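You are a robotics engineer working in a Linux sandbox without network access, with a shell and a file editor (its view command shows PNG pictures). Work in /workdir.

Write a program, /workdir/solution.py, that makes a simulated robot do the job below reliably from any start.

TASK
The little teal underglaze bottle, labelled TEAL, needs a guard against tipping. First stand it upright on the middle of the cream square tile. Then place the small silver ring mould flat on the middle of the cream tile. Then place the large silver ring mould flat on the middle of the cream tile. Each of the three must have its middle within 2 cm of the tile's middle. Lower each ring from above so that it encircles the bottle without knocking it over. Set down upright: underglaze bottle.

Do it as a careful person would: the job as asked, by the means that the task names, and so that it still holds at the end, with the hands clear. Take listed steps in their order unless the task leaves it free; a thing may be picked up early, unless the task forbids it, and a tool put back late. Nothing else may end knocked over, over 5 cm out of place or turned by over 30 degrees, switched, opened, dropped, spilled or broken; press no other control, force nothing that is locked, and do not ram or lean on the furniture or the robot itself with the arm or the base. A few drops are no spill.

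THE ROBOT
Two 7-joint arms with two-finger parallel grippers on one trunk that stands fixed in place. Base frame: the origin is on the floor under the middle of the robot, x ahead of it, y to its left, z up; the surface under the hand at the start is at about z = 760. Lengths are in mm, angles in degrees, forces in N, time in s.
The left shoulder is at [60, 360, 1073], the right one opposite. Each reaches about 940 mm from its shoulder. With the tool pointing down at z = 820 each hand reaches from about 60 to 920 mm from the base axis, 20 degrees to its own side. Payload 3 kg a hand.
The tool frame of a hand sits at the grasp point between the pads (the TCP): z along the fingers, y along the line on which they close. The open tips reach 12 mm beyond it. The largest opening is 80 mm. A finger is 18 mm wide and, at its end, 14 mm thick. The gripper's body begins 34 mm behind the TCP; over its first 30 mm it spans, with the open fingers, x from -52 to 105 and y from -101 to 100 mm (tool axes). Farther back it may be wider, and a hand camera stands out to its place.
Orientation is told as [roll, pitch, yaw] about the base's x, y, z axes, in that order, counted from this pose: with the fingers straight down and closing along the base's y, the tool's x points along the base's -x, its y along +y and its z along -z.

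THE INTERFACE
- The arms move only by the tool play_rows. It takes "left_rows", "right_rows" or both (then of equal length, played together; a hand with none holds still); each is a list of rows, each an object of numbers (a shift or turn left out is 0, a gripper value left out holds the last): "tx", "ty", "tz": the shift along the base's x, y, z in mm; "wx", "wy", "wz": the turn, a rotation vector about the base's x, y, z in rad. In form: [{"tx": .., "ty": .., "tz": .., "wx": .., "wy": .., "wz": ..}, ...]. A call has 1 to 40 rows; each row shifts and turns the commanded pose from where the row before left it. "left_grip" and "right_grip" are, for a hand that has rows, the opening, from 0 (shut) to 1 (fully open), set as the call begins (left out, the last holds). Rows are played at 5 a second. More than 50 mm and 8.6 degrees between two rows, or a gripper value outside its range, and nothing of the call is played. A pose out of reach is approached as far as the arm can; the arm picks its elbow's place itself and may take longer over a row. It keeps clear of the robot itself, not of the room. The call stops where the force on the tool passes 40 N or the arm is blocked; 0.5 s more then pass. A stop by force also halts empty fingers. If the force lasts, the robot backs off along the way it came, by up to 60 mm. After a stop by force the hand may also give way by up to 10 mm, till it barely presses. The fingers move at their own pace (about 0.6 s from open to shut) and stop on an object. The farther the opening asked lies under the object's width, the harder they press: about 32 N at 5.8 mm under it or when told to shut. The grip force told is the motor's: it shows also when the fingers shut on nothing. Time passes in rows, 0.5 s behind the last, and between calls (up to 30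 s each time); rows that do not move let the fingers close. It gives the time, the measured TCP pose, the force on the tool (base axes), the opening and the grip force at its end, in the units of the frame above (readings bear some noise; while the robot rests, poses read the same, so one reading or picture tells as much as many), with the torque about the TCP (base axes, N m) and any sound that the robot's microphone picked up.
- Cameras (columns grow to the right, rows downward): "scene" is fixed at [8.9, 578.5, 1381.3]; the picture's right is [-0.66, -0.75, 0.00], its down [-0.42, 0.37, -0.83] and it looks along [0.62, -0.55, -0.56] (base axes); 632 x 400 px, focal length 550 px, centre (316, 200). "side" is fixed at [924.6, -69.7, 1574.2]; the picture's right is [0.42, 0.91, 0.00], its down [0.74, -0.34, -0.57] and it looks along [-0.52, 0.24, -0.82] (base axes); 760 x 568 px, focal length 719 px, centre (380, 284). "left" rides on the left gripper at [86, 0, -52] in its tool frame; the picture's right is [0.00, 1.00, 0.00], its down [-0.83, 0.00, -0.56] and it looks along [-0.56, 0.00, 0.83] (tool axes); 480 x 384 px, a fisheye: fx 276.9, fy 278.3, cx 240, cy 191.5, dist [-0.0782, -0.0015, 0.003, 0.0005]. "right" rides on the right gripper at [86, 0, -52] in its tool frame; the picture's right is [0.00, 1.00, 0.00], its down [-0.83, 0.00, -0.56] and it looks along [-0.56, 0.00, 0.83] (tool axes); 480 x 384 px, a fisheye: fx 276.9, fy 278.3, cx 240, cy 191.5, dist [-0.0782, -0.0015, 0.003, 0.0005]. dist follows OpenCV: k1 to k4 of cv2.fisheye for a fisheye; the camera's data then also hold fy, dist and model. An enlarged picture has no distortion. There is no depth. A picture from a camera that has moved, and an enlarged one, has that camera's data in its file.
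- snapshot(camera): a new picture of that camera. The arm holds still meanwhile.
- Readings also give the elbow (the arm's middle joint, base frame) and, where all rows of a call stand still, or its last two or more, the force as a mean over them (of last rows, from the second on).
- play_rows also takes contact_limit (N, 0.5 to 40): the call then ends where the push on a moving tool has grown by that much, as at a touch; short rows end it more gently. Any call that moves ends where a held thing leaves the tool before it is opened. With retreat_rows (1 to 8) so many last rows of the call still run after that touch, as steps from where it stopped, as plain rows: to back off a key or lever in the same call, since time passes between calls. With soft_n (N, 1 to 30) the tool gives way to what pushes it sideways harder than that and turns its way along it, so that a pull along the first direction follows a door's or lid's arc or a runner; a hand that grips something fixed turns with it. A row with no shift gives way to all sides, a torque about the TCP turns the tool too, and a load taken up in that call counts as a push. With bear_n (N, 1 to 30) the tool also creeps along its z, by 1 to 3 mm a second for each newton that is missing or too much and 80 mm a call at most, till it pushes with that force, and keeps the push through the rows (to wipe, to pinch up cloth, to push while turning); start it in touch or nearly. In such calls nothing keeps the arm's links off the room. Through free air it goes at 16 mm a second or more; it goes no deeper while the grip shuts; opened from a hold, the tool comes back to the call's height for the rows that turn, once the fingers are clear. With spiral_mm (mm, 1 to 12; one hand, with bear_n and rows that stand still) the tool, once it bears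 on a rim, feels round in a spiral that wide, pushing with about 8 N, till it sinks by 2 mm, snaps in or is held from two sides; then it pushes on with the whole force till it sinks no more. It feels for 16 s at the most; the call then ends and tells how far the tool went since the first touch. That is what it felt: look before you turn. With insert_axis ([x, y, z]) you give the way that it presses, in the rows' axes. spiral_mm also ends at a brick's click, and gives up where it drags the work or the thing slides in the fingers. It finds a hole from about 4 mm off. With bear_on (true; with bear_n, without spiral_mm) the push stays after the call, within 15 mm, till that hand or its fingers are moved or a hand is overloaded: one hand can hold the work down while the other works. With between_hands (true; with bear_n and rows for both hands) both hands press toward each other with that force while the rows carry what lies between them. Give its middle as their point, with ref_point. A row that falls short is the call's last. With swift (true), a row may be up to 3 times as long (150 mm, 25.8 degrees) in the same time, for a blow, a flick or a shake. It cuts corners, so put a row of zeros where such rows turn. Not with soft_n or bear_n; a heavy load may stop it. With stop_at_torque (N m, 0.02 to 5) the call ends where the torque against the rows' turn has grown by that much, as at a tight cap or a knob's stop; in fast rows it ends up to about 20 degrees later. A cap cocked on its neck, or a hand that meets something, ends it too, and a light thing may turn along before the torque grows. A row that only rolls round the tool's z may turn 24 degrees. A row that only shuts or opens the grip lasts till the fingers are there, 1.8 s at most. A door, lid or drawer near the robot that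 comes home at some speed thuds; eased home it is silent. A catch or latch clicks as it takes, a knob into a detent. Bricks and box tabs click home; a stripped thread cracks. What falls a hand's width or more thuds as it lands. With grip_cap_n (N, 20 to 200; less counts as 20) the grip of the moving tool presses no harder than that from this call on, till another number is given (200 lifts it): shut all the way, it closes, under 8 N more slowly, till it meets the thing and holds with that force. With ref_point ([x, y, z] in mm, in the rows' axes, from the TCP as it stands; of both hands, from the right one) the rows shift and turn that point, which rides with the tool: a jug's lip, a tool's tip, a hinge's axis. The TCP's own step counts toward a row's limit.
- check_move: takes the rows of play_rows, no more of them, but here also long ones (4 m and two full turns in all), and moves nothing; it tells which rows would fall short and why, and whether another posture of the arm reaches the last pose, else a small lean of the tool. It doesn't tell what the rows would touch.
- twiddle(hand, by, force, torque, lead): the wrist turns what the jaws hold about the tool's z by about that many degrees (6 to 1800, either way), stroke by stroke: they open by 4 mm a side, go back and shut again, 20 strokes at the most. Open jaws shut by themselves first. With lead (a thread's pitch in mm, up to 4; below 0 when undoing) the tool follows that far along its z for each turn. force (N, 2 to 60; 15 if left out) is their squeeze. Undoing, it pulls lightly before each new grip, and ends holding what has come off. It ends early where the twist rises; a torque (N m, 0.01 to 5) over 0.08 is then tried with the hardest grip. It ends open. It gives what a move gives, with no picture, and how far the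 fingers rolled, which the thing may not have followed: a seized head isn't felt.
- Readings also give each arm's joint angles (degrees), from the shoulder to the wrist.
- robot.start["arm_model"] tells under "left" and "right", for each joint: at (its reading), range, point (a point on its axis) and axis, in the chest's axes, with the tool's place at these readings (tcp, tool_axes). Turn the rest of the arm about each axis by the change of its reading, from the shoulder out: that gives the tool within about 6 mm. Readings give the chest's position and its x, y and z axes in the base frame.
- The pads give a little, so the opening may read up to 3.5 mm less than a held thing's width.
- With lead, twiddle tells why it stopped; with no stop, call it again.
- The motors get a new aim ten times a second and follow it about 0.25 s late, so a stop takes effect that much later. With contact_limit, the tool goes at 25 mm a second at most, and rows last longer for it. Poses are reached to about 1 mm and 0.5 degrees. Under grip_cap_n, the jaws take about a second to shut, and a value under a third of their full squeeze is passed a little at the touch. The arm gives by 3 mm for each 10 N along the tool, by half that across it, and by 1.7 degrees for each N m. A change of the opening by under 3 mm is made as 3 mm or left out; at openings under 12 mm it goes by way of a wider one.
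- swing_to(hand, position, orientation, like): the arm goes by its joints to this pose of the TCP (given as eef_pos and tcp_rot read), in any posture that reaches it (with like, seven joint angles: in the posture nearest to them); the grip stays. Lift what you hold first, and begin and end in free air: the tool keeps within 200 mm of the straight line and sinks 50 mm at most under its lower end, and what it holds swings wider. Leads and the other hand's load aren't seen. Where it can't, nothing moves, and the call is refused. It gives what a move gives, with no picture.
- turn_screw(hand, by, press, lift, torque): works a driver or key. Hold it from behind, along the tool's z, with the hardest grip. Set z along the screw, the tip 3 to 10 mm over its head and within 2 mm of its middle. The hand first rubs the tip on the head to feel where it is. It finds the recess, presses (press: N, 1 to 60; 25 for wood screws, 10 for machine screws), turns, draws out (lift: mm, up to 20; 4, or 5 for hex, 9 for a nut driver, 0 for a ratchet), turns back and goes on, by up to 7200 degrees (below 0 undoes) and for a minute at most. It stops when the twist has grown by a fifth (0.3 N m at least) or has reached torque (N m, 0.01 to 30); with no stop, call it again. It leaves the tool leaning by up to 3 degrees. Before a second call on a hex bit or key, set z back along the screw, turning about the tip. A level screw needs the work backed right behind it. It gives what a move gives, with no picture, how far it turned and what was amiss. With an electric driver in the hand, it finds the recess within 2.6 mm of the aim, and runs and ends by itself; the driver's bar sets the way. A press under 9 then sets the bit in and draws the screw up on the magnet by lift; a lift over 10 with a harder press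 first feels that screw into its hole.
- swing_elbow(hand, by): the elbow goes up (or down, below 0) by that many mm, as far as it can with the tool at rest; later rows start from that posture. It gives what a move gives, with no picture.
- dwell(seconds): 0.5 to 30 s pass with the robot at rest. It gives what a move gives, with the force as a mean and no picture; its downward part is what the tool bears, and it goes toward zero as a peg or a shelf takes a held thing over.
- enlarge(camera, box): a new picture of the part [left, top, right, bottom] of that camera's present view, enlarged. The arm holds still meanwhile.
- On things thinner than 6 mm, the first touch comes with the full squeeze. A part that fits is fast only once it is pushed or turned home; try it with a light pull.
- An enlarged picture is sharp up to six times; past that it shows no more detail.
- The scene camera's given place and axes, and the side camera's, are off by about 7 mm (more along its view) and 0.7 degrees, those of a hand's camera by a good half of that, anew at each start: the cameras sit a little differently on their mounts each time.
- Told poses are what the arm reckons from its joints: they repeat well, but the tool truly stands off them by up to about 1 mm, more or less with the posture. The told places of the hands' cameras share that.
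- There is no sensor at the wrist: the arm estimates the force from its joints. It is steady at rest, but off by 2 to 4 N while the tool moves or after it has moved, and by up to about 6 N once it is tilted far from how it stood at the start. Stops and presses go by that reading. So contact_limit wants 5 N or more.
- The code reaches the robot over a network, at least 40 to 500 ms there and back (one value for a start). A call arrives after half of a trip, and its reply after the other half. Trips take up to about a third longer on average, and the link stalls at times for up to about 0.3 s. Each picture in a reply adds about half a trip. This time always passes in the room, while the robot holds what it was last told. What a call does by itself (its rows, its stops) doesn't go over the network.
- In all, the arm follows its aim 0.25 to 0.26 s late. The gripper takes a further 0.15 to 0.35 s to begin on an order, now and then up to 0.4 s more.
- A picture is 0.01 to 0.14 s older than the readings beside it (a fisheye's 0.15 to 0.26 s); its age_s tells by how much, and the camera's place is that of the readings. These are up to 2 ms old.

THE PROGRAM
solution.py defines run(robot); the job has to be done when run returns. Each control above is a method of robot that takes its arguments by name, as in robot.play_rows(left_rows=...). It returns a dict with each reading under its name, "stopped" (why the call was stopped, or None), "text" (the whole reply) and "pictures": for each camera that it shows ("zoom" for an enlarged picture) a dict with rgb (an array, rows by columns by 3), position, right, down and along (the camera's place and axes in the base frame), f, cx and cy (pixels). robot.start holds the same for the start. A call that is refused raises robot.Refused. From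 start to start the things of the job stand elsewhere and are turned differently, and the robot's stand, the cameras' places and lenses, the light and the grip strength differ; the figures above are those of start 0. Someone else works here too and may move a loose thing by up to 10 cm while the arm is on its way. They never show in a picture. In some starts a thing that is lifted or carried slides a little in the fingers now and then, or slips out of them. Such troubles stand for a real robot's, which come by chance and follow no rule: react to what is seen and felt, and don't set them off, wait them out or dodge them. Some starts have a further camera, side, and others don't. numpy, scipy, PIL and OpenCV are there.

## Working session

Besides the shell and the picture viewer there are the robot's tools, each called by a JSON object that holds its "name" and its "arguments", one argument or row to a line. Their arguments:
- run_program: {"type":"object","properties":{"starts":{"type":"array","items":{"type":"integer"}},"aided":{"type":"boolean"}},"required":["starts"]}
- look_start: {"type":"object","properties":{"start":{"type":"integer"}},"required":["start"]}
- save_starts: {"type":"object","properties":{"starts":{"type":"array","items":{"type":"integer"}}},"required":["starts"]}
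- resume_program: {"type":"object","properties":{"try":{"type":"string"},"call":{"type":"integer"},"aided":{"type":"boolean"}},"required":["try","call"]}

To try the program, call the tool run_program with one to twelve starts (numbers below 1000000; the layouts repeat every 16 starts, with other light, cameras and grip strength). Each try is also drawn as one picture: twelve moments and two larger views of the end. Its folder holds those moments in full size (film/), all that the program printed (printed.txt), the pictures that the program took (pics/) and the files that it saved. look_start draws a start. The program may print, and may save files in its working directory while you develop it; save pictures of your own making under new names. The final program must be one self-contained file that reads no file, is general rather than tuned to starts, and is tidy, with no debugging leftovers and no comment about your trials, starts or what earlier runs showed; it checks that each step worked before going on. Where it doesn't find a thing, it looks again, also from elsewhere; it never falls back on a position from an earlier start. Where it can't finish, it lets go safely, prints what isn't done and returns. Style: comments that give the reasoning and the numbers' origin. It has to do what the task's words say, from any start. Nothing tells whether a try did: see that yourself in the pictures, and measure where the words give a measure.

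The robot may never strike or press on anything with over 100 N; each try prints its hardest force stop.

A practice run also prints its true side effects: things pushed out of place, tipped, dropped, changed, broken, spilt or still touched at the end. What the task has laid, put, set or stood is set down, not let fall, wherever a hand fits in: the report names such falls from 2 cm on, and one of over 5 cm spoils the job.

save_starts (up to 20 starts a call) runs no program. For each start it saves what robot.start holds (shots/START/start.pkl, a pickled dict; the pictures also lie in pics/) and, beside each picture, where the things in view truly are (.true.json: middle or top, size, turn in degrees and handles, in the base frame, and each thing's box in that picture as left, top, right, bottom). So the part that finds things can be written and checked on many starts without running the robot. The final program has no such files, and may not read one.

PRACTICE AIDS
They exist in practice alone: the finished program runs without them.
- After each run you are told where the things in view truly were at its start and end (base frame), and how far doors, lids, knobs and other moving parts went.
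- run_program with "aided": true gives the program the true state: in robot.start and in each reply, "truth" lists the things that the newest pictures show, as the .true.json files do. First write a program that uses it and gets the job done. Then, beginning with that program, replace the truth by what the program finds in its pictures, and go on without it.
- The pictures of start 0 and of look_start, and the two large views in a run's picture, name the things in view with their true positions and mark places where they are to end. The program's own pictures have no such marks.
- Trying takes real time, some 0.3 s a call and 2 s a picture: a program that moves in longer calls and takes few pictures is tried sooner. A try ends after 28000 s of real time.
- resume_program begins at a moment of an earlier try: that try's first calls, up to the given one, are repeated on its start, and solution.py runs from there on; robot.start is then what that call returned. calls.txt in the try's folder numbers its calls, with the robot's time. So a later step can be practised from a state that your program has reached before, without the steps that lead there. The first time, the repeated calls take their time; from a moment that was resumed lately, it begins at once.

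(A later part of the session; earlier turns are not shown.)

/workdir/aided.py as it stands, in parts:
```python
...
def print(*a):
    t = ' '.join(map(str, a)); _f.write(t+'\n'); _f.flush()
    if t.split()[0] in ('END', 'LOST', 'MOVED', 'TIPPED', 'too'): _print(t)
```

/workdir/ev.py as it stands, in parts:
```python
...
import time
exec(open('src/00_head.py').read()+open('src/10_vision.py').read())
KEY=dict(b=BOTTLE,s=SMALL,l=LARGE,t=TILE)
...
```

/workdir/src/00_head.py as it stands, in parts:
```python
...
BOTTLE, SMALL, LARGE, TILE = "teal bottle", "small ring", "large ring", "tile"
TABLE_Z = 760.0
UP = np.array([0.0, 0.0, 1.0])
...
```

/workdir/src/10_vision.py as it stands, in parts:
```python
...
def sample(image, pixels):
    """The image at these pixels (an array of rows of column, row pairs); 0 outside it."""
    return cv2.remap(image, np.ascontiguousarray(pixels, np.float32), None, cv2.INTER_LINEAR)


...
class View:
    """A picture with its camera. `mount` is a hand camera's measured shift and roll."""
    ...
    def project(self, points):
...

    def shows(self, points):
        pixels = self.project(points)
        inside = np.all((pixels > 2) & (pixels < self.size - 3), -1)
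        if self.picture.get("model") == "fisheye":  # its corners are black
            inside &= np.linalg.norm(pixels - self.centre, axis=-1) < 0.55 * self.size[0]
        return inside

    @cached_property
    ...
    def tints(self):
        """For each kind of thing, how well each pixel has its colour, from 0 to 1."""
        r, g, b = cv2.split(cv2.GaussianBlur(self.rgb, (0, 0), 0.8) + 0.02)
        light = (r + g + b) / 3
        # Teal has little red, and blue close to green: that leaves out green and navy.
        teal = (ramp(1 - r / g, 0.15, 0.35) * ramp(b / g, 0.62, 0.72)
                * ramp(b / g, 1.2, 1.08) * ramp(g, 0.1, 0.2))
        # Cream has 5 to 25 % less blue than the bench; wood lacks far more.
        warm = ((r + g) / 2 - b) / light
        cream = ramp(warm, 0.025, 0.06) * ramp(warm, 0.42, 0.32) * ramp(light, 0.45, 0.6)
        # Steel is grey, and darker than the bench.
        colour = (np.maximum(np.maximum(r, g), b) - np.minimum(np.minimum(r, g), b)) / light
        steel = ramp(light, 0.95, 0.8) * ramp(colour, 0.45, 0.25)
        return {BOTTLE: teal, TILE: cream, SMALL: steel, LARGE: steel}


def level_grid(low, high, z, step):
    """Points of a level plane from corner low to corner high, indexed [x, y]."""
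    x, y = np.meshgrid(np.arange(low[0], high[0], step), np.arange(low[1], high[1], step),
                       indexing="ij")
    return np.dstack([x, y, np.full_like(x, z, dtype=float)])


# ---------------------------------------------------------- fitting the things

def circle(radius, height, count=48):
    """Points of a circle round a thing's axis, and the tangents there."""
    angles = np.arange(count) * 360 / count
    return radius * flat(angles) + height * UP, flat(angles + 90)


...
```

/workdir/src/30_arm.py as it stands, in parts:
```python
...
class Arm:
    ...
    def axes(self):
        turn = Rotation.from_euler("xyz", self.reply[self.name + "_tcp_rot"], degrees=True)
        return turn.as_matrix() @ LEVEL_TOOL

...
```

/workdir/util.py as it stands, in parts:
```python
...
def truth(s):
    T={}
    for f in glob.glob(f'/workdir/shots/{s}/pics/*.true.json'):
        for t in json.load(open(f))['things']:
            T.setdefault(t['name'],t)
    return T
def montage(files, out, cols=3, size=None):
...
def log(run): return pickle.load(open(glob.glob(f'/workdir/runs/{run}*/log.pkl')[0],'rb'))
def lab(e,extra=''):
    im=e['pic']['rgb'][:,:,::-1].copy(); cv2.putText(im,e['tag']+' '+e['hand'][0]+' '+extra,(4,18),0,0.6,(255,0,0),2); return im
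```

{"name": "run_program", "arguments": {
  "starts": [0,6,7,9,12,14,15,11],
  "aided": true
}}

```text
start 0: the program ran to its end; ended at 36 s after 24 calls; force stops 0; side effects: none; picture: runs/010_start0/film.png
truly, at the start (base frame, mm): underglaze bottle middle [600.0, 120.0, 798.0], turned 180.0 degrees; bisque tile face top [613.0, -81.0, 769.0], turned -72.0 degrees; small ring mould middle [539.0, 39.0, 776.0], turned -45.0 degrees; bisque tile middle [613.0, -81.0, 764.0], turned -68.0 degrees; large ring mould middle [586.0, 363.0, 776.0], turned -53.0 degrees; calliper wing nut middle [505.0, -370.0, 774.0], turned to 0.0 degrees (shut 0.0, open 180.0); calliper leg middle [579.0, -347.0, 766.0], turned to 0.0 degrees (shut 0.0, open 60.0); wooden callipers middle [593.0, -388.0, 769.0], turned 180.0 degrees; glaze jar lid middle [830.0, 420.0, 844.0], turned -90.0 degrees; stirring stick middle [829.0, 270.0, 853.0], turned -177.0 degrees; bottle cap middle [600.0, 120.0, 829.0], turned 180.0 degrees; glaze brush middle [821.0, 280.0, 854.0], turned -174.0 degrees; glaze jar middle [830.0, 420.0, 804.0], turned -90.0 degrees; brush beaker middle [850.0, 280.0, 808.0], turned 180.0 degrees; wine glass middle [770.0, -460.0, 857.0], turned 180.0 degrees; rubber stamp middle [560.0, -550.0, 795.0], turned -90.0 degrees
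truly, at the end (base frame, mm): underglaze bottle middle [600.0, 120.0, 798.0], turned 180.0 degrees; bisque tile face top [613.0, -81.0, 769.0], turned -72.0 degrees; small ring mould middle [539.0, 39.0, 776.0], turned -45.0 degrees; bisque tile middle [613.0, -81.0, 764.0], turned -68.0 degrees; large ring mould middle [586.0, 363.0, 776.0], turned -53.0 degrees; calliper wing nut middle [505.0, -370.0, 774.0], turned to 0.0 degrees (shut 0.0, open 180.0); rubber stamp middle [560.0, -550.0, 795.0], turned -90.0 degrees; wooden callipers middle [593.0, -388.0, 769.0], turned 180.0 degrees; calliper leg middle [579.0, -347.0, 766.0], turned to 0.0 degrees (shut 0.0, open 60.0); wine glass middle [770.0, -460.0, 857.0], turned 180.0 degrees; ink pad lid middle [545.0, -680.0, 777.0], turned to -0.0 degrees (shut 0.0, open 150.0); bottle cap middle [600.0, 120.0, 829.0], turned 180.0 degrees; ink pad middle [550.0, -680.0, 767.0], turned 180.0 degrees; glaze jar lid middle [830.0, 420.0, 844.0], turned -90.0 degrees; lid middle [900.0, -360.0, 1047.0], turned -100.0 degrees
truly, parts that move: calliper wing nut turns from 0 (shut) to 180 (open) degrees: 0 at the start, 0 to 0 on the way, 0 at the end; calliper leg turns from 0 (shut) to 60 (open) degrees: 0 at the start, 0 to 0 on the way, 0 at the end; ink pad lid turns from 0 (shut) to 150 (open) degrees: -0 at the start, -0 to -0 on the way, -0 at the end; banding wheel top turns from 0 (shut) to 360 (open) degrees: 0 at the start, 0 to 0 on the way, 0 at the end
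[[22, -27, 2, 155, -50, 27, -106], [14, 7, -2, 119, -48, 28, -108], [14, -38, -18, 160, -63, 38, -98], [23, -27, 2, 155, -50, 26, -105], [15, 7, -2, 119, -48, 28, -109], [14, -38, -18, 160, -62, 38, -98]] 35.7

start 6: the program ran to its end; ended at 36 s after 24 calls; force stops 0; side effects: none; picture: runs/010_start6/film.png
truly, at the start (base frame, mm): underglaze bottle middle [650.0, 20.0, 798.0], turned 180.0 degrees; bisque tile face top [646.0, -116.0, 769.0], turned -52.0 degrees; small ring mould middle [556.0, -389.0, 776.0], turned 57.0 degrees; bisque tile middle [646.0, -116.0, 764.0], turned -48.0 degrees; large ring mould middle [564.0, 108.0, 776.0], turned -27.0 degrees; bottle cap middle [650.0, 20.0, 829.0], turned 180.0 degrees; stirring stick middle [879.0, 170.0, 853.0], turned -177.0 degrees; glaze brush middle [871.0, 180.0, 854.0], turned -174.0 degrees; calliper wing nut middle [555.0, -470.0, 774.0], turned to 0.0 degrees (shut 0.0, open 180.0); glaze jar lid middle [880.0, 320.0, 844.0], turned -90.0 degrees; brush beaker middle [900.0, 180.0, 808.0], turned 180.0 degrees; calliper leg middle [629.0, -447.0, 766.0], turned to 0.0 degrees (shut 0.0, open 60.0); glaze jar middle [880.0, 320.0, 804.0], turned -90.0 degrees; wooden callipers middle [643.0, -488.0, 769.0], turned 180.0 degrees; banding wheel top middle [910.0, -40.0, 817.0], turned to 0.0 degrees (shut 0.0, open 360.0); banding wheel middle [910.0, -40.0, 781.0], turned 180.0 degrees
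truly, at the end (base frame, mm): underglaze bottle middle [650.0, 20.0, 798.0], turned 180.0 degrees; bisque tile face top [646.0, -116.0, 769.0], turned -52.0 degrees; small ring mould middle [556.0, -389.0, 776.0], turned 57.0 degrees; bisque tile middle [646.0, -116.0, 764.0], turned -48.0 degrees; large ring mould middle [564.0, 108.0, 776.0], turned -27.0 degrees; calliper wing nut middle [555.0, -470.0, 774.0], turned to 0.0 degrees (shut 0.0, open 180.0); calliper leg middle [629.0, -447.0, 766.0], turned to 0.0 degrees (shut 0.0, open 60.0); wooden callipers middle [643.0, -488.0, 769.0], turned 180.0 degrees; rubber stamp middle [610.0, -650.0, 795.0], turned -90.0 degrees; wine glass middle [820.0, -560.0, 857.0], turned 180.0 degrees
truly, parts that move: calliper wing nut turns from 0 (shut) to 180 (open) degrees: 0 at the start, 0 to 0 on the way, 0 at the end; calliper leg turns from 0 (shut) to 60 (open) degrees: 0 at the start, 0 to 0 on the way, 0 at the end; banding wheel top turns from 0 (shut) to 360 (open) degrees: 0 at the start, 0 to 0 on the way, 0 at the end
[[22, -27, 2, 155, -50, 26, -106], [14, 6, -2, 119, -48, 28, -109], [14, -38, -18, 160, -63, 38, -98], [26, -27, -1, 154, -52, 28, -104], [18, 6, -6, 119, -47, 27, -109], [18, -38, -22, 160, -64, 40, -98]] 35.6

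start 7: the program ran to its end; ended at 34 s after 24 calls; force stops 0; side effects: none; picture: runs/010_start7/film.png
truly, at the start (base frame, mm): underglaze bottle middle [650.0, 20.0, 798.0], turned 180.0 degrees; bisque tile face top [579.0, -256.0, 769.0], turned -13.0 degrees; small ring mould middle [795.0, -178.0, 776.0], turned -130.0 degrees; bisque tile middle [579.0, -256.0, 764.0], turned -9.0 degrees; large ring mould middle [747.0, 104.0, 776.0], turned -91.0 degrees; calliper wing nut middle [555.0, -470.0, 774.0], turned to 0.0 degrees (shut 0.0, open 180.0); bottle cap middle [650.0, 20.0, 829.0], turned 180.0 degrees; calliper leg middle [629.0, -447.0, 766.0], turned to 0.0 degrees (shut 0.0, open 60.0); wooden callipers middle [643.0, -488.0, 769.0], turned 180.0 degrees; stirring stick middle [879.0, 170.0, 853.0], turned -177.0 degrees; glaze brush middle [871.0, 180.0, 854.0], turned -174.0 degrees; rubber stamp middle [610.0, -650.0, 795.0], turned -90.0 degrees; glaze jar lid middle [880.0, 320.0, 844.0], turned -90.0 degrees
truly, at the end (base frame, mm): underglaze bottle middle [650.0, 20.0, 798.0], turned 180.0 degrees; bisque tile face top [579.0, -256.0, 769.0], turned -13.0 degrees; small ring mould middle [795.0, -178.0, 776.0], turned -130.0 degrees; bisque tile middle [579.0, -256.0, 764.0], turned -9.0 degrees; large ring mould middle [747.0, 104.0, 776.0], turned -91.0 degrees; calliper wing nut middle [555.0, -470.0, 774.0], turned to 0.0 degrees (shut 0.0, open 180.0); calliper leg middle [629.0, -447.0, 766.0], turned to 0.0 degrees (shut 0.0, open 60.0); wooden callipers middle [643.0, -488.0, 769.0], turned 180.0 degrees; rubber stamp middle [610.0, -650.0, 795.0], turned -90.0 degrees; wine glass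 middle [820.0, -560.0, 857.0], turned 180.0 degrees
truly, parts that move: calliper wing nut turns from 0 (shut) to 180 (open) degrees: 0 at the start, 0 to 0 on the way, 0 at the end; calliper leg turns from 0 (shut) to 60 (open) degrees: 0 at the start, 0 to 0 on the way, 0 at the end; banding wheel top turns from 0 (shut) to 360 (open) degrees: 0 at the start, 0 to 0 on the way, 0 at the end
[[23, -27, 2, 155, -51, 27, -105], [16, 7, -3, 119, -48, 28, -108], [13, -38, -18, 160, -62, 38, -99], [23, -27, 1, 155, -50, 26, -106], [15, 6, -3, 119, -48, 28, -108], [13, -38, -18, 160, -62, 38, -99]] 34.3

start 9: the program ran to its end; ended at 39 s after 24 calls; force stops 0; side effects: none; picture: runs/010_start9/film.png
truly, at the start (base frame, mm): underglaze bottle middle [700.0, 120.0, 798.0], turned 180.0 degrees; bisque tile face top [687.0, -72.0, 769.0], turned 178.0 degrees; small ring mould middle [809.0, -171.0, 776.0], turned -178.0 degrees; bisque tile middle [687.0, -72.0, 764.0], turned -178.0 degrees; large ring mould middle [666.0, 202.0, 776.0], turned 131.0 degrees; bottle cap middle [700.0, 120.0, 829.0], turned 180.0 degrees; calliper wing nut middle [605.0, -370.0, 774.0], turned to 0.0 degrees (shut 0.0, open 180.0); calliper leg middle [679.0, -347.0, 766.0], turned to 0.0 degrees (shut 0.0, open 60.0); wooden callipers middle [693.0, -388.0, 769.0], turned 180.0 degrees; rubber stamp middle [660.0, -550.0, 795.0], turned -90.0 degrees; stirring stick middle [929.0, 270.0, 853.0], turned -177.0 degrees; wine glass middle [870.0, -460.0, 857.0], turned 180.0 degrees; glaze brush middle [921.0, 280.0, 854.0], turned -174.0 degrees
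truly, at the end (base frame, mm): underglaze bottle middle [700.0, 120.0, 798.0], turned 180.0 degrees; bisque tile face top [687.0, -72.0, 769.0], turned 178.0 degrees; small ring mould middle [809.0, -171.0, 776.0], turned -178.0 degrees; bisque tile middle [687.0, -72.0, 764.0], turned -178.0 degrees; large ring mould middle [666.0, 202.0, 776.0], turned 131.0 degrees; calliper wing nut middle [605.0, -370.0, 774.0], turned to 0.0 degrees (shut 0.0, open 180.0); rubber stamp middle [660.0, -550.0, 795.0], turned -90.0 degrees; wooden callipers middle [693.0, -388.0, 769.0], turned 180.0 degrees; calliper leg middle [679.0, -347.0, 766.0], turned to 0.0 degrees (shut 0.0, open 60.0); ink pad lid middle [645.0, -680.0, 777.0], turned to -0.0 degrees (shut 0.0, open 150.0); ink pad middle [650.0, -680.0, 767.0], turned 180.0 degrees
truly, parts that move: calliper wing nut turns from 0 (shut) to 180 (open) degrees: 0 at the start, 0 to 0 on the way, 0 at the end; calliper leg turns from 0 (shut) to 60 (open) degrees: 0 at the start, 0 to 0 on the way, 0 at the end; ink pad lid turns from 0 (shut) to 150 (open) degrees: -0 at the start, -0 to -0 on the way, -0 at the end; banding wheel top turns from 0 (shut) to 360 (open) degrees: 0 at the start, 0 to 0 on the way, 0 at the end
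[[23, -27, 2, 155, -50, 27, -106], [16, 6, -3, 119, -48, 28, -109], [13, -38, -18, 160, -62, 38, -98], [24, -27, 1, 155, -50, 27, -106], [16, 6, -3, 119, -48, 28, -109], [14, -38, -18, 160, -62, 38, -99]] 38.4

start 12: the program ran to its end; ended at 38 s after 24 calls; force stops 0; side effects: none; picture: runs/010_start12/film.png
truly, at the start (base frame, mm): underglaze bottle middle [650.0, 20.0, 798.0], turned 180.0 degrees; bisque tile face top [773.0, -194.0, 769.0], turned -12.0 degrees; small ring mould middle [706.0, -326.0, 776.0], turned -63.0 degrees; bisque tile middle [773.0, -194.0, 764.0], turned -8.0 degrees; large ring mould middle [604.0, 319.0, 776.0], turned -114.0 degrees; bottle cap middle [650.0, 20.0, 829.0], turned 180.0 degrees; stirring stick middle [879.0, 170.0, 853.0], turned -177.0 degrees; glaze brush middle [871.0, 180.0, 854.0], turned -174.0 degrees; glaze jar lid middle [880.0, 320.0, 844.0], turned -90.0 degrees; glaze jar middle [880.0, 320.0, 804.0], turned -90.0 degrees; brush beaker middle [900.0, 180.0, 808.0], turned 180.0 degrees; calliper wing nut middle [555.0, -470.0, 774.0], turned to 0.0 degrees (shut 0.0, open 180.0); calliper leg middle [629.0, -447.0, 766.0], turned to 0.0 degrees (shut 0.0, open 60.0); wooden callipers middle [643.0, -488.0, 769.0], turned 180.0 degrees; banding wheel top middle [910.0, -40.0, 817.0], turned to 0.0 degrees (shut 0.0, open 360.0); banding wheel middle [910.0, -40.0, 781.0], turned 180.0 degrees
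truly, at the end (base frame, mm): underglaze bottle middle [650.0, 20.0, 798.0], turned 180.0 degrees; bisque tile face top [773.0, -194.0, 769.0], turned -12.0 degrees; small ring mould middle [706.0, -326.0, 776.0], turned -63.0 degrees; bisque tile middle [773.0, -194.0, 764.0], turned -8.0 degrees; large ring mould middle [604.0, 319.0, 776.0], turned -114.0 degrees; calliper wing nut middle [555.0, -470.0, 774.0], turned to 0.0 degrees (shut 0.0, open 180.0); calliper leg middle [629.0, -447.0, 766.0], turned to 0.0 degrees (shut 0.0, open 60.0); wooden callipers middle [643.0, -488.0, 769.0], turned 180.0 degrees; rubber stamp middle [610.0, -650.0, 795.0], turned -90.0 degrees; wine glass middle [820.0, -560.0, 857.0], turned 180.0 degrees
truly, parts that move: calliper wing nut turns from 0 (shut) to 180 (open) degrees: 0 at the start, 0 to 0 on the way, 0 at the end; calliper leg turns from 0 (shut) to 60 (open) degrees: 0 at the start, 0 to 0 on the way, 0 at the end; banding wheel top turns from 0 (shut) to 360 (open) degrees: 0 at the start, 0 to 0 on the way, 0 at the end
[[23, -27, 2, 155, -50, 27, -106], [16, 7, -3, 119, -48, 28, -109], [13, -38, -18, 160, -62, 38, -99], [23, -27, 2, 155, -50, 27, -106], [15, 6, -3, 119, -48, 28, -108], [13, -38, -18, 160, -62, 38, -99]] 37.9

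start 14: the program ran to its end; ended at 34 s after 24 calls; force stops 0; side effects: none; picture: runs/010_start14/film.png
truly, at the start (base frame, mm): underglaze bottle middle [700.0, 70.0, 798.0], turned 180.0 degrees; bisque tile face top [725.0, -173.0, 769.0], turned -6.0 degrees; small ring mould middle [601.0, -227.0, 776.0], turned 180.0 degrees; bisque tile middle [725.0, -173.0, 764.0], turned -2.0 degrees; large ring mould middle [835.0, 149.0, 776.0], turned 30.0 degrees; bottle cap middle [700.0, 70.0, 829.0], turned 180.0 degrees; calliper leg middle [679.0, -397.0, 766.0], turned to 0.0 degrees (shut 0.0, open 60.0); calliper wing nut middle [605.0, -420.0, 774.0], turned to 0.0 degrees (shut 0.0, open 180.0); wooden callipers middle [693.0, -438.0, 769.0], turned 180.0 degrees; wine glass middle [870.0, -510.0, 857.0], turned 180.0 degrees; rubber stamp middle [660.0, -600.0, 795.0], turned -90.0 degrees; stirring stick middle [929.0, 220.0, 853.0], turned -177.0 degrees; glaze brush middle [921.0, 230.0, 854.0], turned -174.0 degrees; lid middle [1000.0, -410.0, 1047.0], turned -100.0 degrees; white wine bottle middle [1000.0, -410.0, 908.0], turned -100.0 degrees; unfired clay bowl middle [970.0, -200.0, 787.0], turned 180.0 degrees
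truly, at the end (base frame, mm): underglaze bottle middle [700.0, 70.0, 798.0], turned 180.0 degrees; bisque tile face top [725.0, -173.0, 769.0], turned -6.0 degrees; small ring mould middle [601.0, -227.0, 776.0], turned 180.0 degrees; bisque tile middle [725.0, -173.0, 764.0], turned -2.0 degrees; large ring mould middle [835.0, 149.0, 776.0], turned 30.0 degrees; calliper wing nut middle [605.0, -420.0, 774.0], turned to 0.0 degrees (shut 0.0, open 180.0); calliper leg middle [679.0, -397.0, 766.0], turned to 0.0 degrees (shut 0.0, open 60.0); wooden callipers middle [693.0, -438.0, 769.0], turned 180.0 degrees; rubber stamp middle [660.0, -600.0, 795.0], turned -90.0 degrees
truly, parts that move: calliper leg turns from 0 (shut) to 60 (open) degrees: 0 at the start, 0 to 0 on the way, 0 at the end; calliper wing nut turns from 0 (shut) to 180 (open) degrees: 0 at the start, 0 to 0 on the way, 0 at the end; banding wheel top turns from 0 (shut) to 360 (open) degrees: 0 at the start, 0 to 0 on the way, 0 at the end
[[23, -27, 2, 155, -50, 27, -106], [15, 6, -2, 119, -48, 28, -109], [14, -38, -19, 160, -63, 38, -98], [24, -27, 1, 155, -51, 27, -106], [16, 7, -3, 119, -48, 28, -109], [14, -38, -18, 160, -62, 38, -99]] 33.9

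start 15: the program ran to its end; ended at 43 s after 24 calls; force stops 0; side effects: none; picture: runs/010_start15/film.png
truly, at the start (base frame, mm): underglaze bottle middle [650.0, 20.0, 798.0], turned 180.0 degrees; bisque tile face top [561.0, -192.0, 769.0], turned -25.0 degrees; small ring mould middle [600.0, -398.0, 776.0], turned 11.0 degrees; bisque tile middle [561.0, -192.0, 764.0], turned -21.0 degrees; large ring mould middle [707.0, -100.0, 776.0], turned -73.0 degrees; bottle cap middle [650.0, 20.0, 829.0], turned 180.0 degrees; calliper wing nut middle [555.0, -470.0, 774.0], turned to 0.0 degrees (shut 0.0, open 180.0); calliper leg middle [629.0, -447.0, 766.0], turned to 0.0 degrees (shut 0.0, open 60.0); wooden callipers middle [643.0, -488.0, 769.0], turned 180.0 degrees; stirring stick middle [879.0, 170.0, 853.0], turned -177.0 degrees
truly, at the end (base frame, mm): underglaze bottle middle [650.0, 20.0, 798.0], turned 180.0 degrees; bisque tile face top [561.0, -192.0, 769.0], turned -25.0 degrees; small ring mould middle [600.0, -398.0, 776.0], turned 11.0 degrees; bisque tile middle [561.0, -192.0, 764.0], turned -21.0 degrees; large ring mould middle [707.0, -100.0, 776.0], turned -73.0 degrees; calliper wing nut middle [555.0, -470.0, 774.0], turned to 0.0 degrees (shut 0.0, open 180.0); calliper leg middle [629.0, -447.0, 766.0], turned to 0.0 degrees (shut 0.0, open 60.0); wooden callipers middle [643.0, -488.0, 769.0], turned 180.0 degrees; rubber stamp middle [610.0, -650.0, 795.0], turned -90.0 degrees; wine glass middle [820.0, -560.0, 857.0], turned 180.0 degrees
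truly, parts that move: calliper wing nut turns from 0 (shut) to 180 (open) degrees: 0 at the start, 0 to 0 on the way, 0 at the end; calliper leg turns from 0 (shut) to 60 (open) degrees: 0 at the start, 0 to 0 on the way, 0 at the end; banding wheel top turns from 0 (shut) to 360 (open) degrees: 0 at the start, 0 to 0 on the way, 0 at the end
[[23, -27, 2, 155, -50, 27, -106], [15, 6, -2, 119, -48, 28, -109], [14, -38, -19, 160, -62, 39, -98], [23, -27, 2, 155, -50, 26, -106], [15, 7, -3, 119, -48, 28, -109], [14, -38, -19, 160, -63, 38, -98]] 42.4

start 11: the program ran to its end; ended at 35 s after 24 calls; force stops 0; side effects: none; picture: runs/010_start11/film.png
truly, at the start (base frame, mm): underglaze bottle middle [600.0, 70.0, 798.0], turned 180.0 degrees; bisque tile face top [506.0, -151.0, 769.0], turned -7.0 degrees; small ring mould middle [706.0, -185.0, 776.0], turned -163.0 degrees; bisque tile middle [506.0, -151.0, 764.0], turned -3.0 degrees; large ring mould middle [715.0, 41.0, 776.0], turned -129.0 degrees; bottle cap middle [600.0, 70.0, 829.0], turned 180.0 degrees; calliper wing nut middle [505.0, -420.0, 774.0], turned to 0.0 degrees (shut 0.0, open 180.0); calliper leg middle [579.0, -397.0, 766.0], turned to 0.0 degrees (shut 0.0, open 60.0); wooden callipers middle [593.0, -438.0, 769.0], turned 180.0 degrees; rubber stamp middle [560.0, -600.0, 795.0], turned -90.0 degrees; wine glass middle [770.0, -510.0, 857.0], turned 180.0 degrees; stirring stick middle [829.0, 220.0, 853.0], turned -177.0 degrees; glaze brush middle [821.0, 230.0, 854.0], turned -174.0 degrees; brush beaker middle [850.0, 230.0, 808.0], turned 180.0 degrees; glaze jar lid middle [830.0, 370.0, 844.0], turned -90.0 degrees; lid middle [900.0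, -410.0, 1047.0], turned -100.0 degrees
truly, at the end (base frame, mm): underglaze bottle middle [600.0, 70.0, 798.0], turned 180.0 degrees; bisque tile face top [506.0, -151.0, 769.0], turned -7.0 degrees; small ring mould middle [706.0, -185.0, 776.0], turned -163.0 degrees; bisque tile middle [506.0, -151.0, 764.0], turned -3.0 degrees; large ring mould middle [715.0, 41.0, 776.0], turned -129.0 degrees; calliper wing nut middle [505.0, -420.0, 774.0], turned to 0.0 degrees (shut 0.0, open 180.0); calliper leg middle [579.0, -397.0, 766.0], turned to 0.0 degrees (shut 0.0, open 60.0); wooden callipers middle [593.0, -438.0, 769.0], turned 180.0 degrees; rubber stamp middle [560.0, -600.0, 795.0], turned -90.0 degrees; wine glass middle [770.0, -510.0, 857.0], turned 180.0 degrees; lid middle [900.0, -410.0, 1047.0], turned -100.0 degrees; glaze jar lid middle [830.0, 370.0, 844.0], turned -90.0 degrees; ink pad lid middle [545.0, -730.0, 777.0], turned to -0.0 degrees (shut 0.0, open 150.0); ink pad middle [550.0, -730.0, 767.0], turned 180.0 degrees; bottle cap middle [600.0, 70.0, 829.0], turned 180.0 degrees
truly, parts that move: calliper wing nut turns from 0 (shut) to 180 (open) degrees: 0 at the start, 0 to 0 on the way, 0 at the end; calliper leg turns from 0 (shut) to 60 (open) degrees: 0 at the start, 0 to 0 on the way, 0 at the end; ink pad lid turns from 0 (shut) to 150 (open) degrees: -0 at the start, -0 to -0 on the way, -0 at the end; banding wheel top turns from 0 (shut) to 360 (open) degrees: 0 at the start, 0 to 0 on the way, 0 at the end
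[[22, -27, 2, 155, -50, 26, -106], [15, 6, -2, 119, -48, 28, -108], [14, -38, -18, 160, -63, 38, -98], [23, -27, 2, 155, -50, 27, -106], [15, 6, -2, 119, -49, 28, -108], [14, -38, -18, 160, -63, 38, -99]] 35.2
```

```bash
cd /workdir && python3 -c "
from util import *
ims=[]
for s in (15,14):
    L=[e for e in log(f'010_start{s}/') if e['tag']=='survey']
    ims+=[lab(e,str(s)) for e in L]
montage(ims,'viz/a.png',3)
"
```

```text
Traceback (most recent call last):
  File "<string>", line 5, in <module>
    L=[e for e in log(f'010_start{s}/') if e['tag']=='survey']
                  ~~~^^^^^^^^^^^^^^^^^^
  File "/workdir/util.py", line 25, in log
    def log(run): return pickle.load(open(glob.glob(f'/workdir/runs/{run}*/log.pkl')[0],'rb'))
                                          ~~~~~~~~~~~~~~~~~~~~~~~~~~~~~~~~~~~~~~~~~~^^^
IndexError: list index out of range
```

View /workdir/viz/a.png

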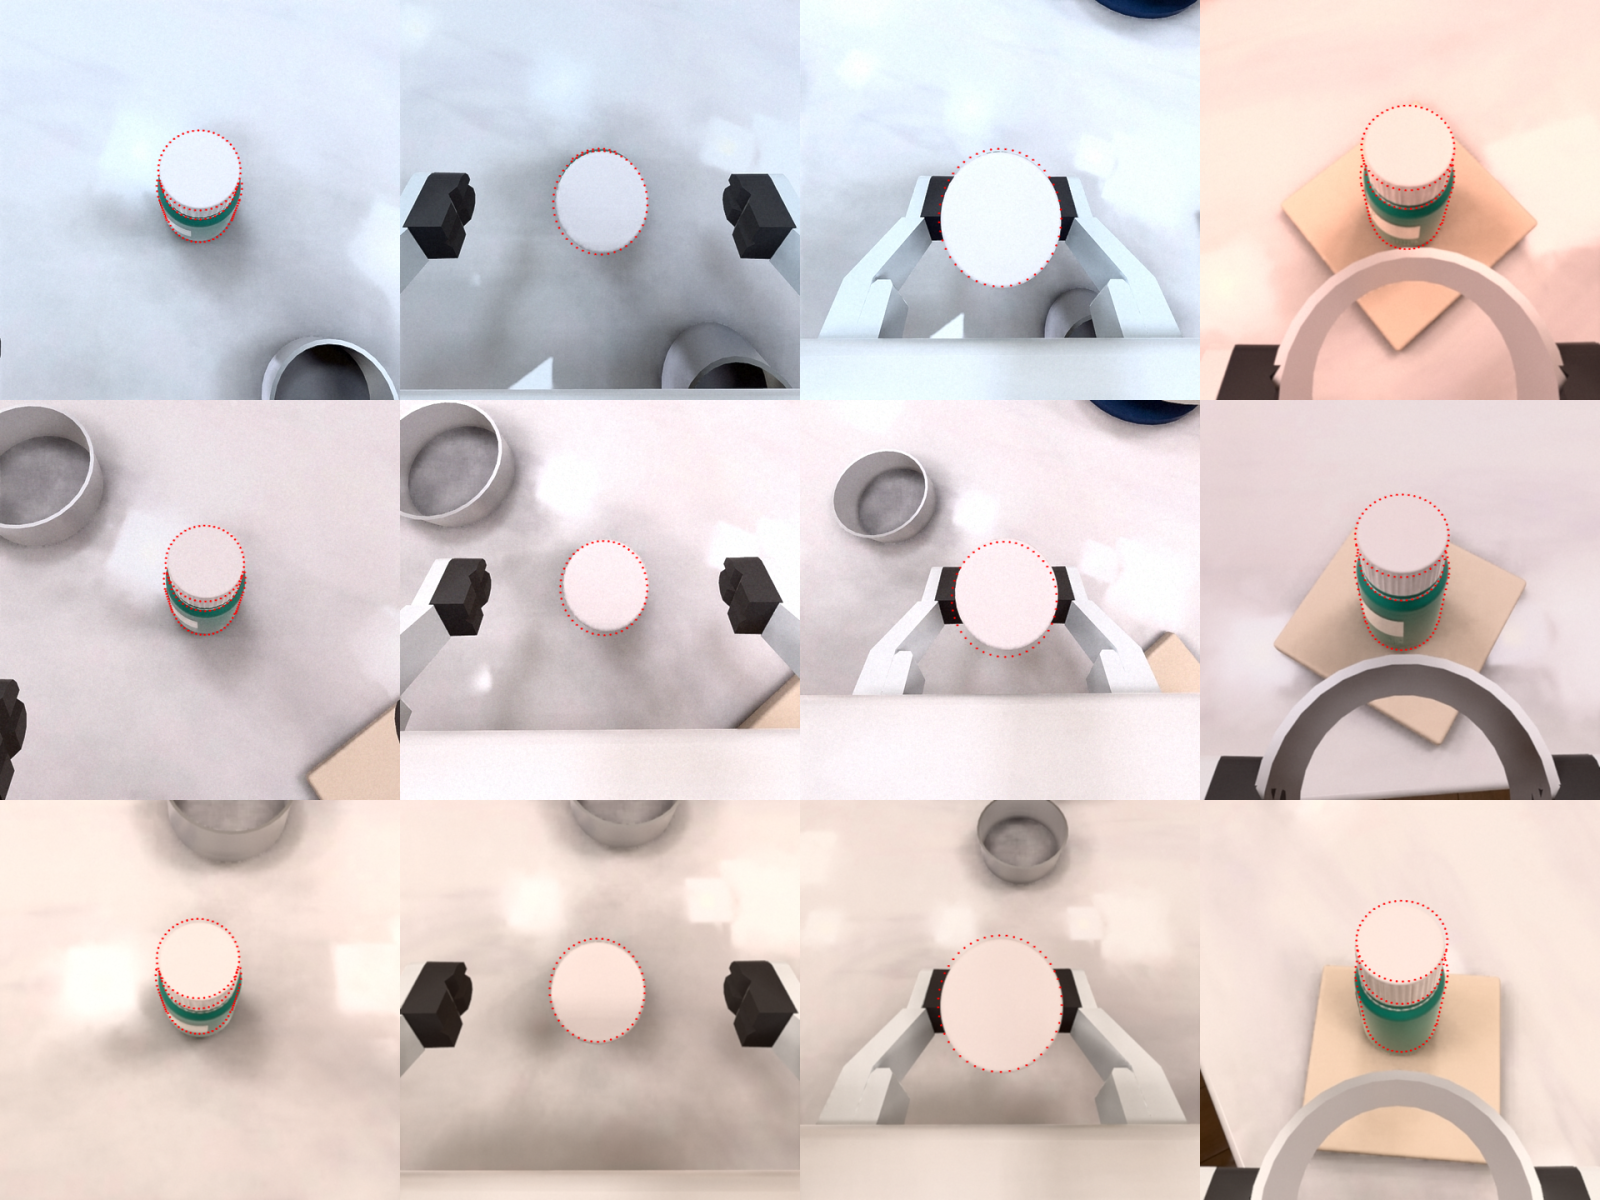

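```bash
cd /workdir && python3 -c "
from util import *
ims=[]
for s in (15,14):
    L=[e for e in log(f'010_start{s}') if e['tag']=='survey']
    ims+=[lab(e,str(s)) for e in L]
montage(ims,'viz/a.png',3)
"
```

```text
(no output)
```

View /workdir/viz/a.png

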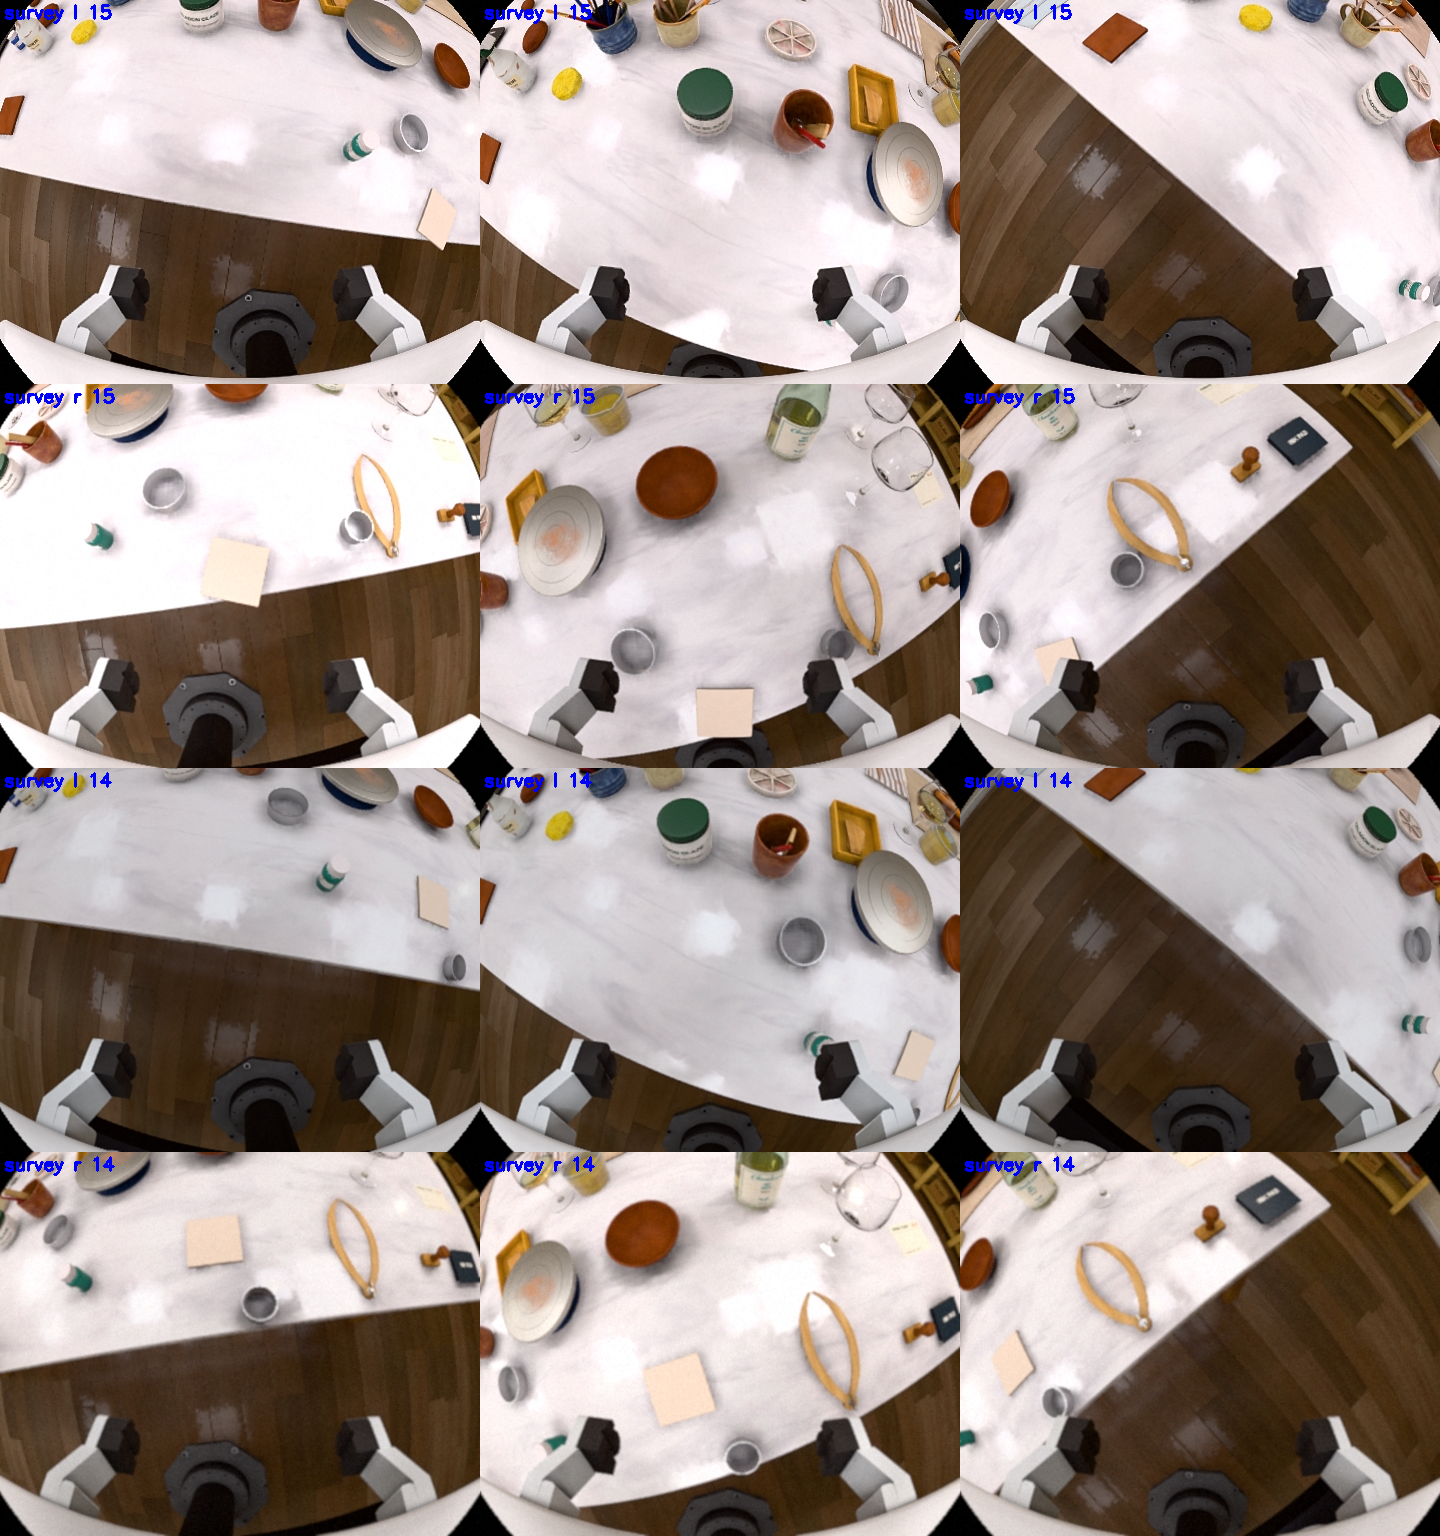

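```bash
cd /workdir && python3 - <<'EOF'
s=open('src/10_vision.py').read()
s=s.replace('''        return {BOTTLE: teal, TILE: cream, SMALL: steel, LARGE: steel}
''','''        return {BOTTLE: teal, TILE: cream, SMALL: steel, LARGE: steel}

    @cached_property
    def bare(self):
        """1 on the bare bench: the one large patch that is light, grey and smooth."""
        rgb = cv2.GaussianBlur(self.rgb, (0, 0), 1.0) + 0.02
        light = rgb.mean(2)
        slope = np.hypot(*np.gradient(np.log(light)))
        plain = (light > 0.55) & (np.ptp(rgb, axis=2) < 0.1 * light) & (slope < 0.03)
        labels, _ = ndimage.label(ndimage.binary_opening(plain, np.ones((3, 3))))
        sizes = np.bincount(labels.ravel())
        sizes[0] = 0
        return (sizes[labels] > 0.25 * sizes.max()).astype(np.float32)
''')
s=s.replace('''    def shows(self, points):
        pixels = self.project(points)
        inside = np.all((pixels > 2) & (pixels < self.size - 3), -1)
        if self.picture.get("model") == "fisheye":  # its corners are black
            inside &= np.linalg.norm(pixels - self.centre, axis=-1) < 0.55 * self.size[0]
        return inside
''','''    def shows(self, points, lowest=0.85):
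        """Which points lie in the picture, and less far down it than the slope `lowest`.

        In a hand camera the open fingers begin at a slope of 0.28, the palm at 0.85.
        """
        pixels = self.project(points)
        inside = np.all((pixels > 2) & (pixels < self.size - 3), -1)
        if self.picture.get("model") == "fisheye":  # its corners are black
            inside &= np.linalg.norm(pixels - self.centre, axis=-1) < 0.55 * self.size[0]
        return inside & ((points - self.position) @ (self.axes[1] - lowest * self.axes[2]) < 0)
''')
open('src/10_vision.py','w').write(s)
EOF
cat > src/20_bench.py <<'EOF'


# ------------------------------------------------------------ room on the bench

BENCH_LOW, BENCH_HIGH = np.array([350.0, -750.0]), np.array([1050.0, 750.0])
CELL = 5.0


class Bench:
    """Where the bench is, and how high its clutter may stand, from several views.

    Space is free wherever some view sees bare bench through it. What no view
    frees is taken as filled, so heights err on the tall side.
    """

    def __init__(self, views):
        self.cells = level_grid(BENCH_LOW, BENCH_HIGH, TABLE_Z, CELL)
        bare = np.any([self.bare_behind(v, self.cells) for v in views], 0)
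        labels, _ = ndimage.label(bare)
        largest = np.argwhere(labels == 1 + np.argmax(np.bincount(labels.ravel())[1:]))
        self.top = np.zeros(bare.shape, np.uint8)
        cv2.fillConvexPoly(self.top, cv2.convexHull(largest[:, ::-1].astype(np.int32)), 1)
        self.clutter = np.zeros(bare.shape)
        for height in (*range(0, 40, 4), *range(40, 220, 10)):
            points = self.cells + height * UP
            free, doubts = False, 0
            for view in views:
                free = free | self.bare_behind(view, points)
                eye = view.position
                ends = eye + (points - eye) * (eye[2] - TABLE_Z) / (eye[2] - TABLE_Z - height)
                doubts = doubts + view.shows(points, 0.28) * self.read(self.top, ends)
            filled = ndimage.binary_opening(~free & (doubts >= 2), np.ones((2, 2)))
            self.clutter[filled] = height + 4

    @staticmethod
    def bare_behind(view, points):
        return view.shows(points, 0.28) & (sample(view.bare, view.project(points)) > 0.5)

    @staticmethod
    def read(chart, points):
        index = np.rint((points[..., :2] - BENCH_LOW) / CELL).astype(int)
        index = np.clip(index, 0, np.subtract(chart.shape, 1))
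        return chart[index[..., 0], index[..., 1]]
EOF
cat > t5.py <<'EOF'
from ev import *
exec(open('src/20_bench.py').read())
ims=[];ms=[]
for s in (15,14,0,7):
    V=[View(e['pic']) for e in log(f'010_start{s}') if e['tag']=='survey']
    t0=time.time(); B=Bench(V); print(time.time()-t0)
    im=cv2.applyColorMap(np.clip(B.clutter*2,0,255).astype(np.uint8),cv2.COLORMAP_JET); im[B.clutter==0]=(200,200,200); im[(B.top==0)&(B.clutter==0)]=90
    im=cv2.resize(im[::-1,::-1],None,fx=2.4,fy=2.4,interpolation=0)
    for n,t in truth(s).items():
        u=(np.array(B.top.shape)-.5-(np.array(t['centre'][:2])-BENCH_LOW)/CELL)*2.4
        cv2.circle(im,(int(u[1]),int(u[0])),int(min(t['size'][:2])/2/CELL*2.4),(0,0,0),1)
    ims.append(im)
    if s in(15,14): ms+=[(V[i].picture['rgb'][:,:,::-1]*(1-.6*V[i].bare[...,None]*[1,0,1])).astype(np.uint8) for i in (1,3,4)]
montage(ims,'viz/b.png',2); montage(ms,'viz/c.png',3)
cv2.imwrite('viz/a.png',np.vstack([cv2.imread('viz/b.png'),cv2.imread('viz/c.png')]))
EOF
python3 t5.py
```

```text
1.7808873653411865Traceback (most recent call last):
  File "/workdir/t5.py", line 10, in <module>
    u=(np.array(B.top.shape)-.5-(np.array(t['centre'][:2])-BENCH_LOW)/CELL)*2.4
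                                          ~^^^^^^^^^^
KeyError: 'centre'
```

View /workdir/viz/a.png

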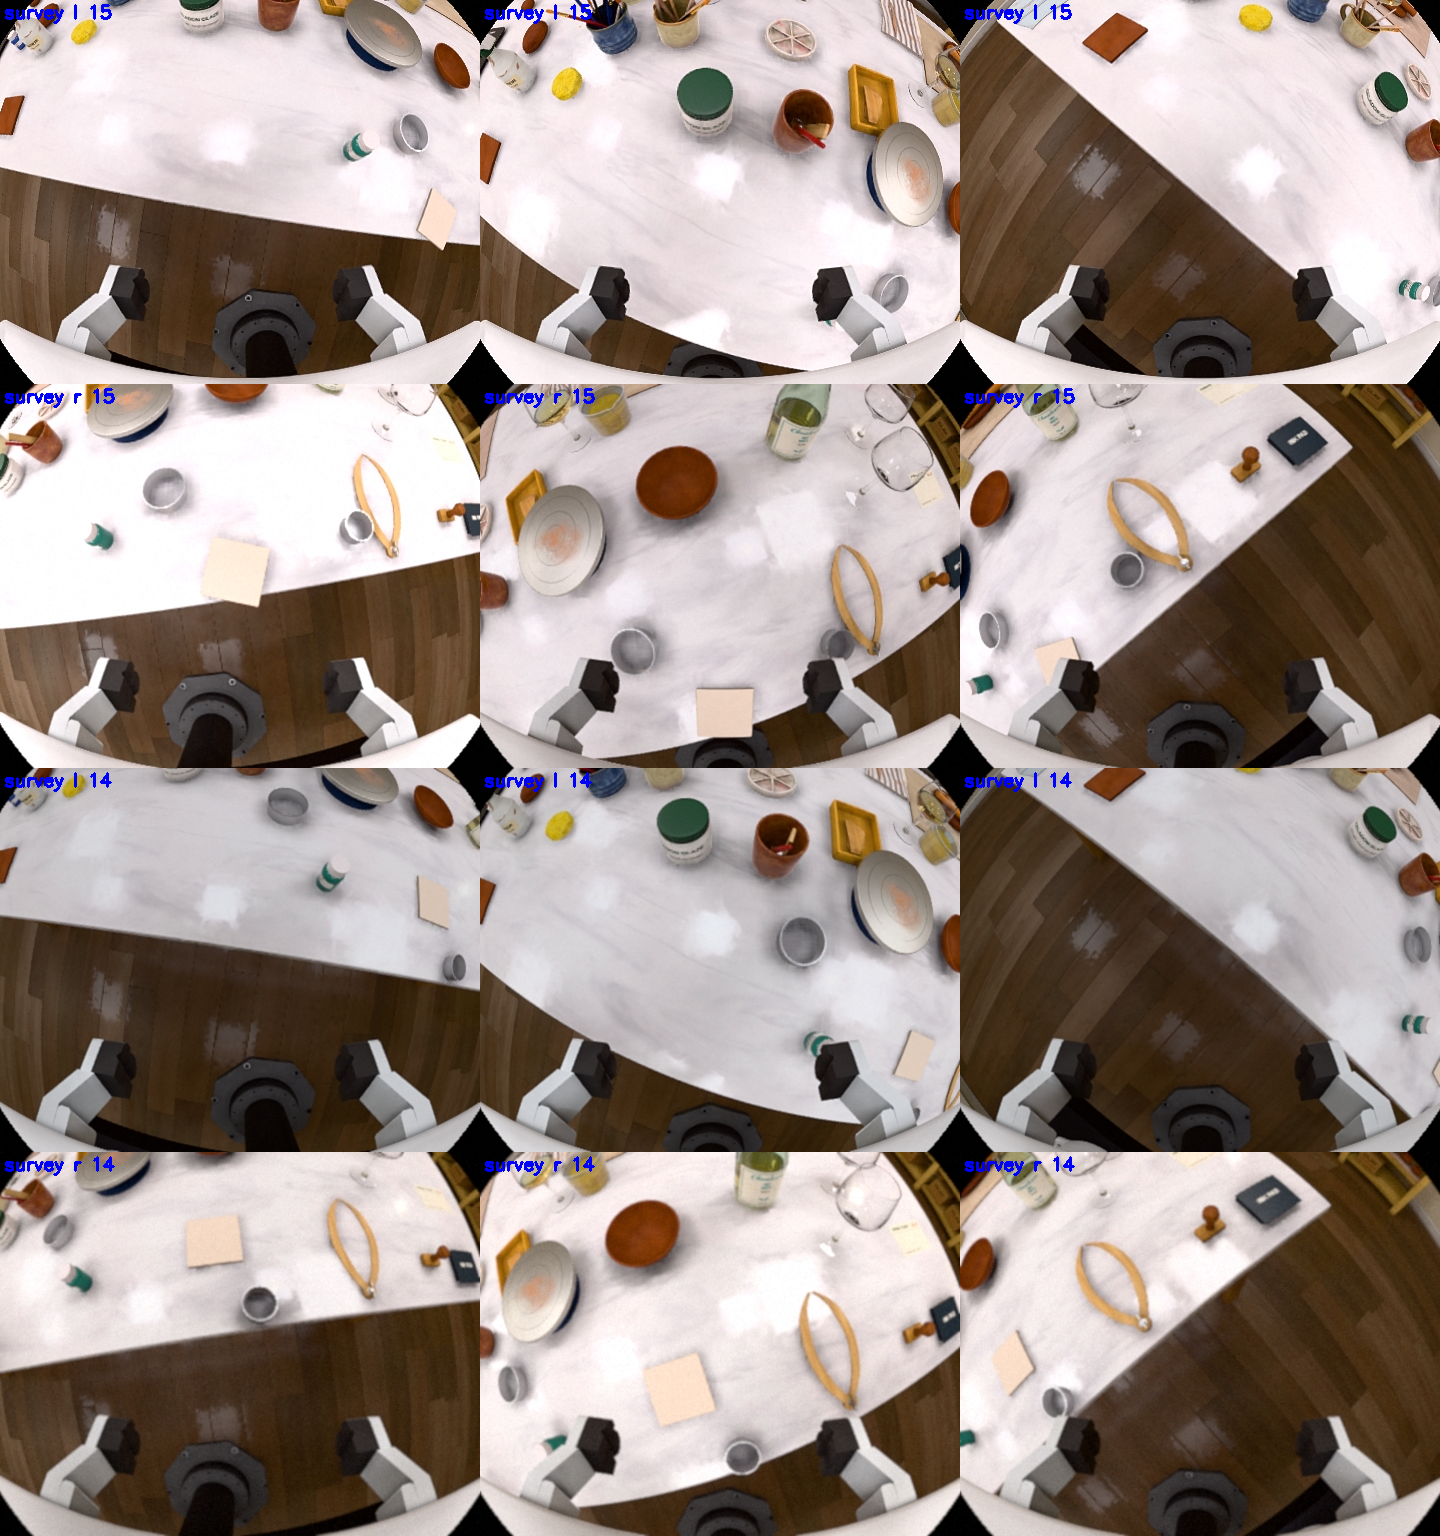

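```bash
cd /workdir && rm viz/*.png; sed -i "s/    for n,t in truth(s).items():/    for n,t in truth(s).items():\n        if 'centre' not in t: continue/" t5.py && python3 t5.py
```

```text
1.7991511821746826Traceback (most recent call last):
  File "/workdir/t5.py", line 12, in <module>
    cv2.circle(im,(int(u[1]),int(u[0])),int(min(t['size'][:2])/2/CELL*2.4),(0,0,0),1)
                                                ~^^^^^^^^
KeyError: 'size'
```

View /workdir/viz/a.png

```text
The path /workdir/viz/a.png does not exist. Please provide a valid path.
```

```bash
cd /workdir && sed -i "s/if 'centre' not in t/if 'centre' not in t or 'size' not in t/" t5.py && python3 t5.py
```

```text
1.9334068298339844
1.826906442642212
1.7735915184020996
1.8135185241699219
```

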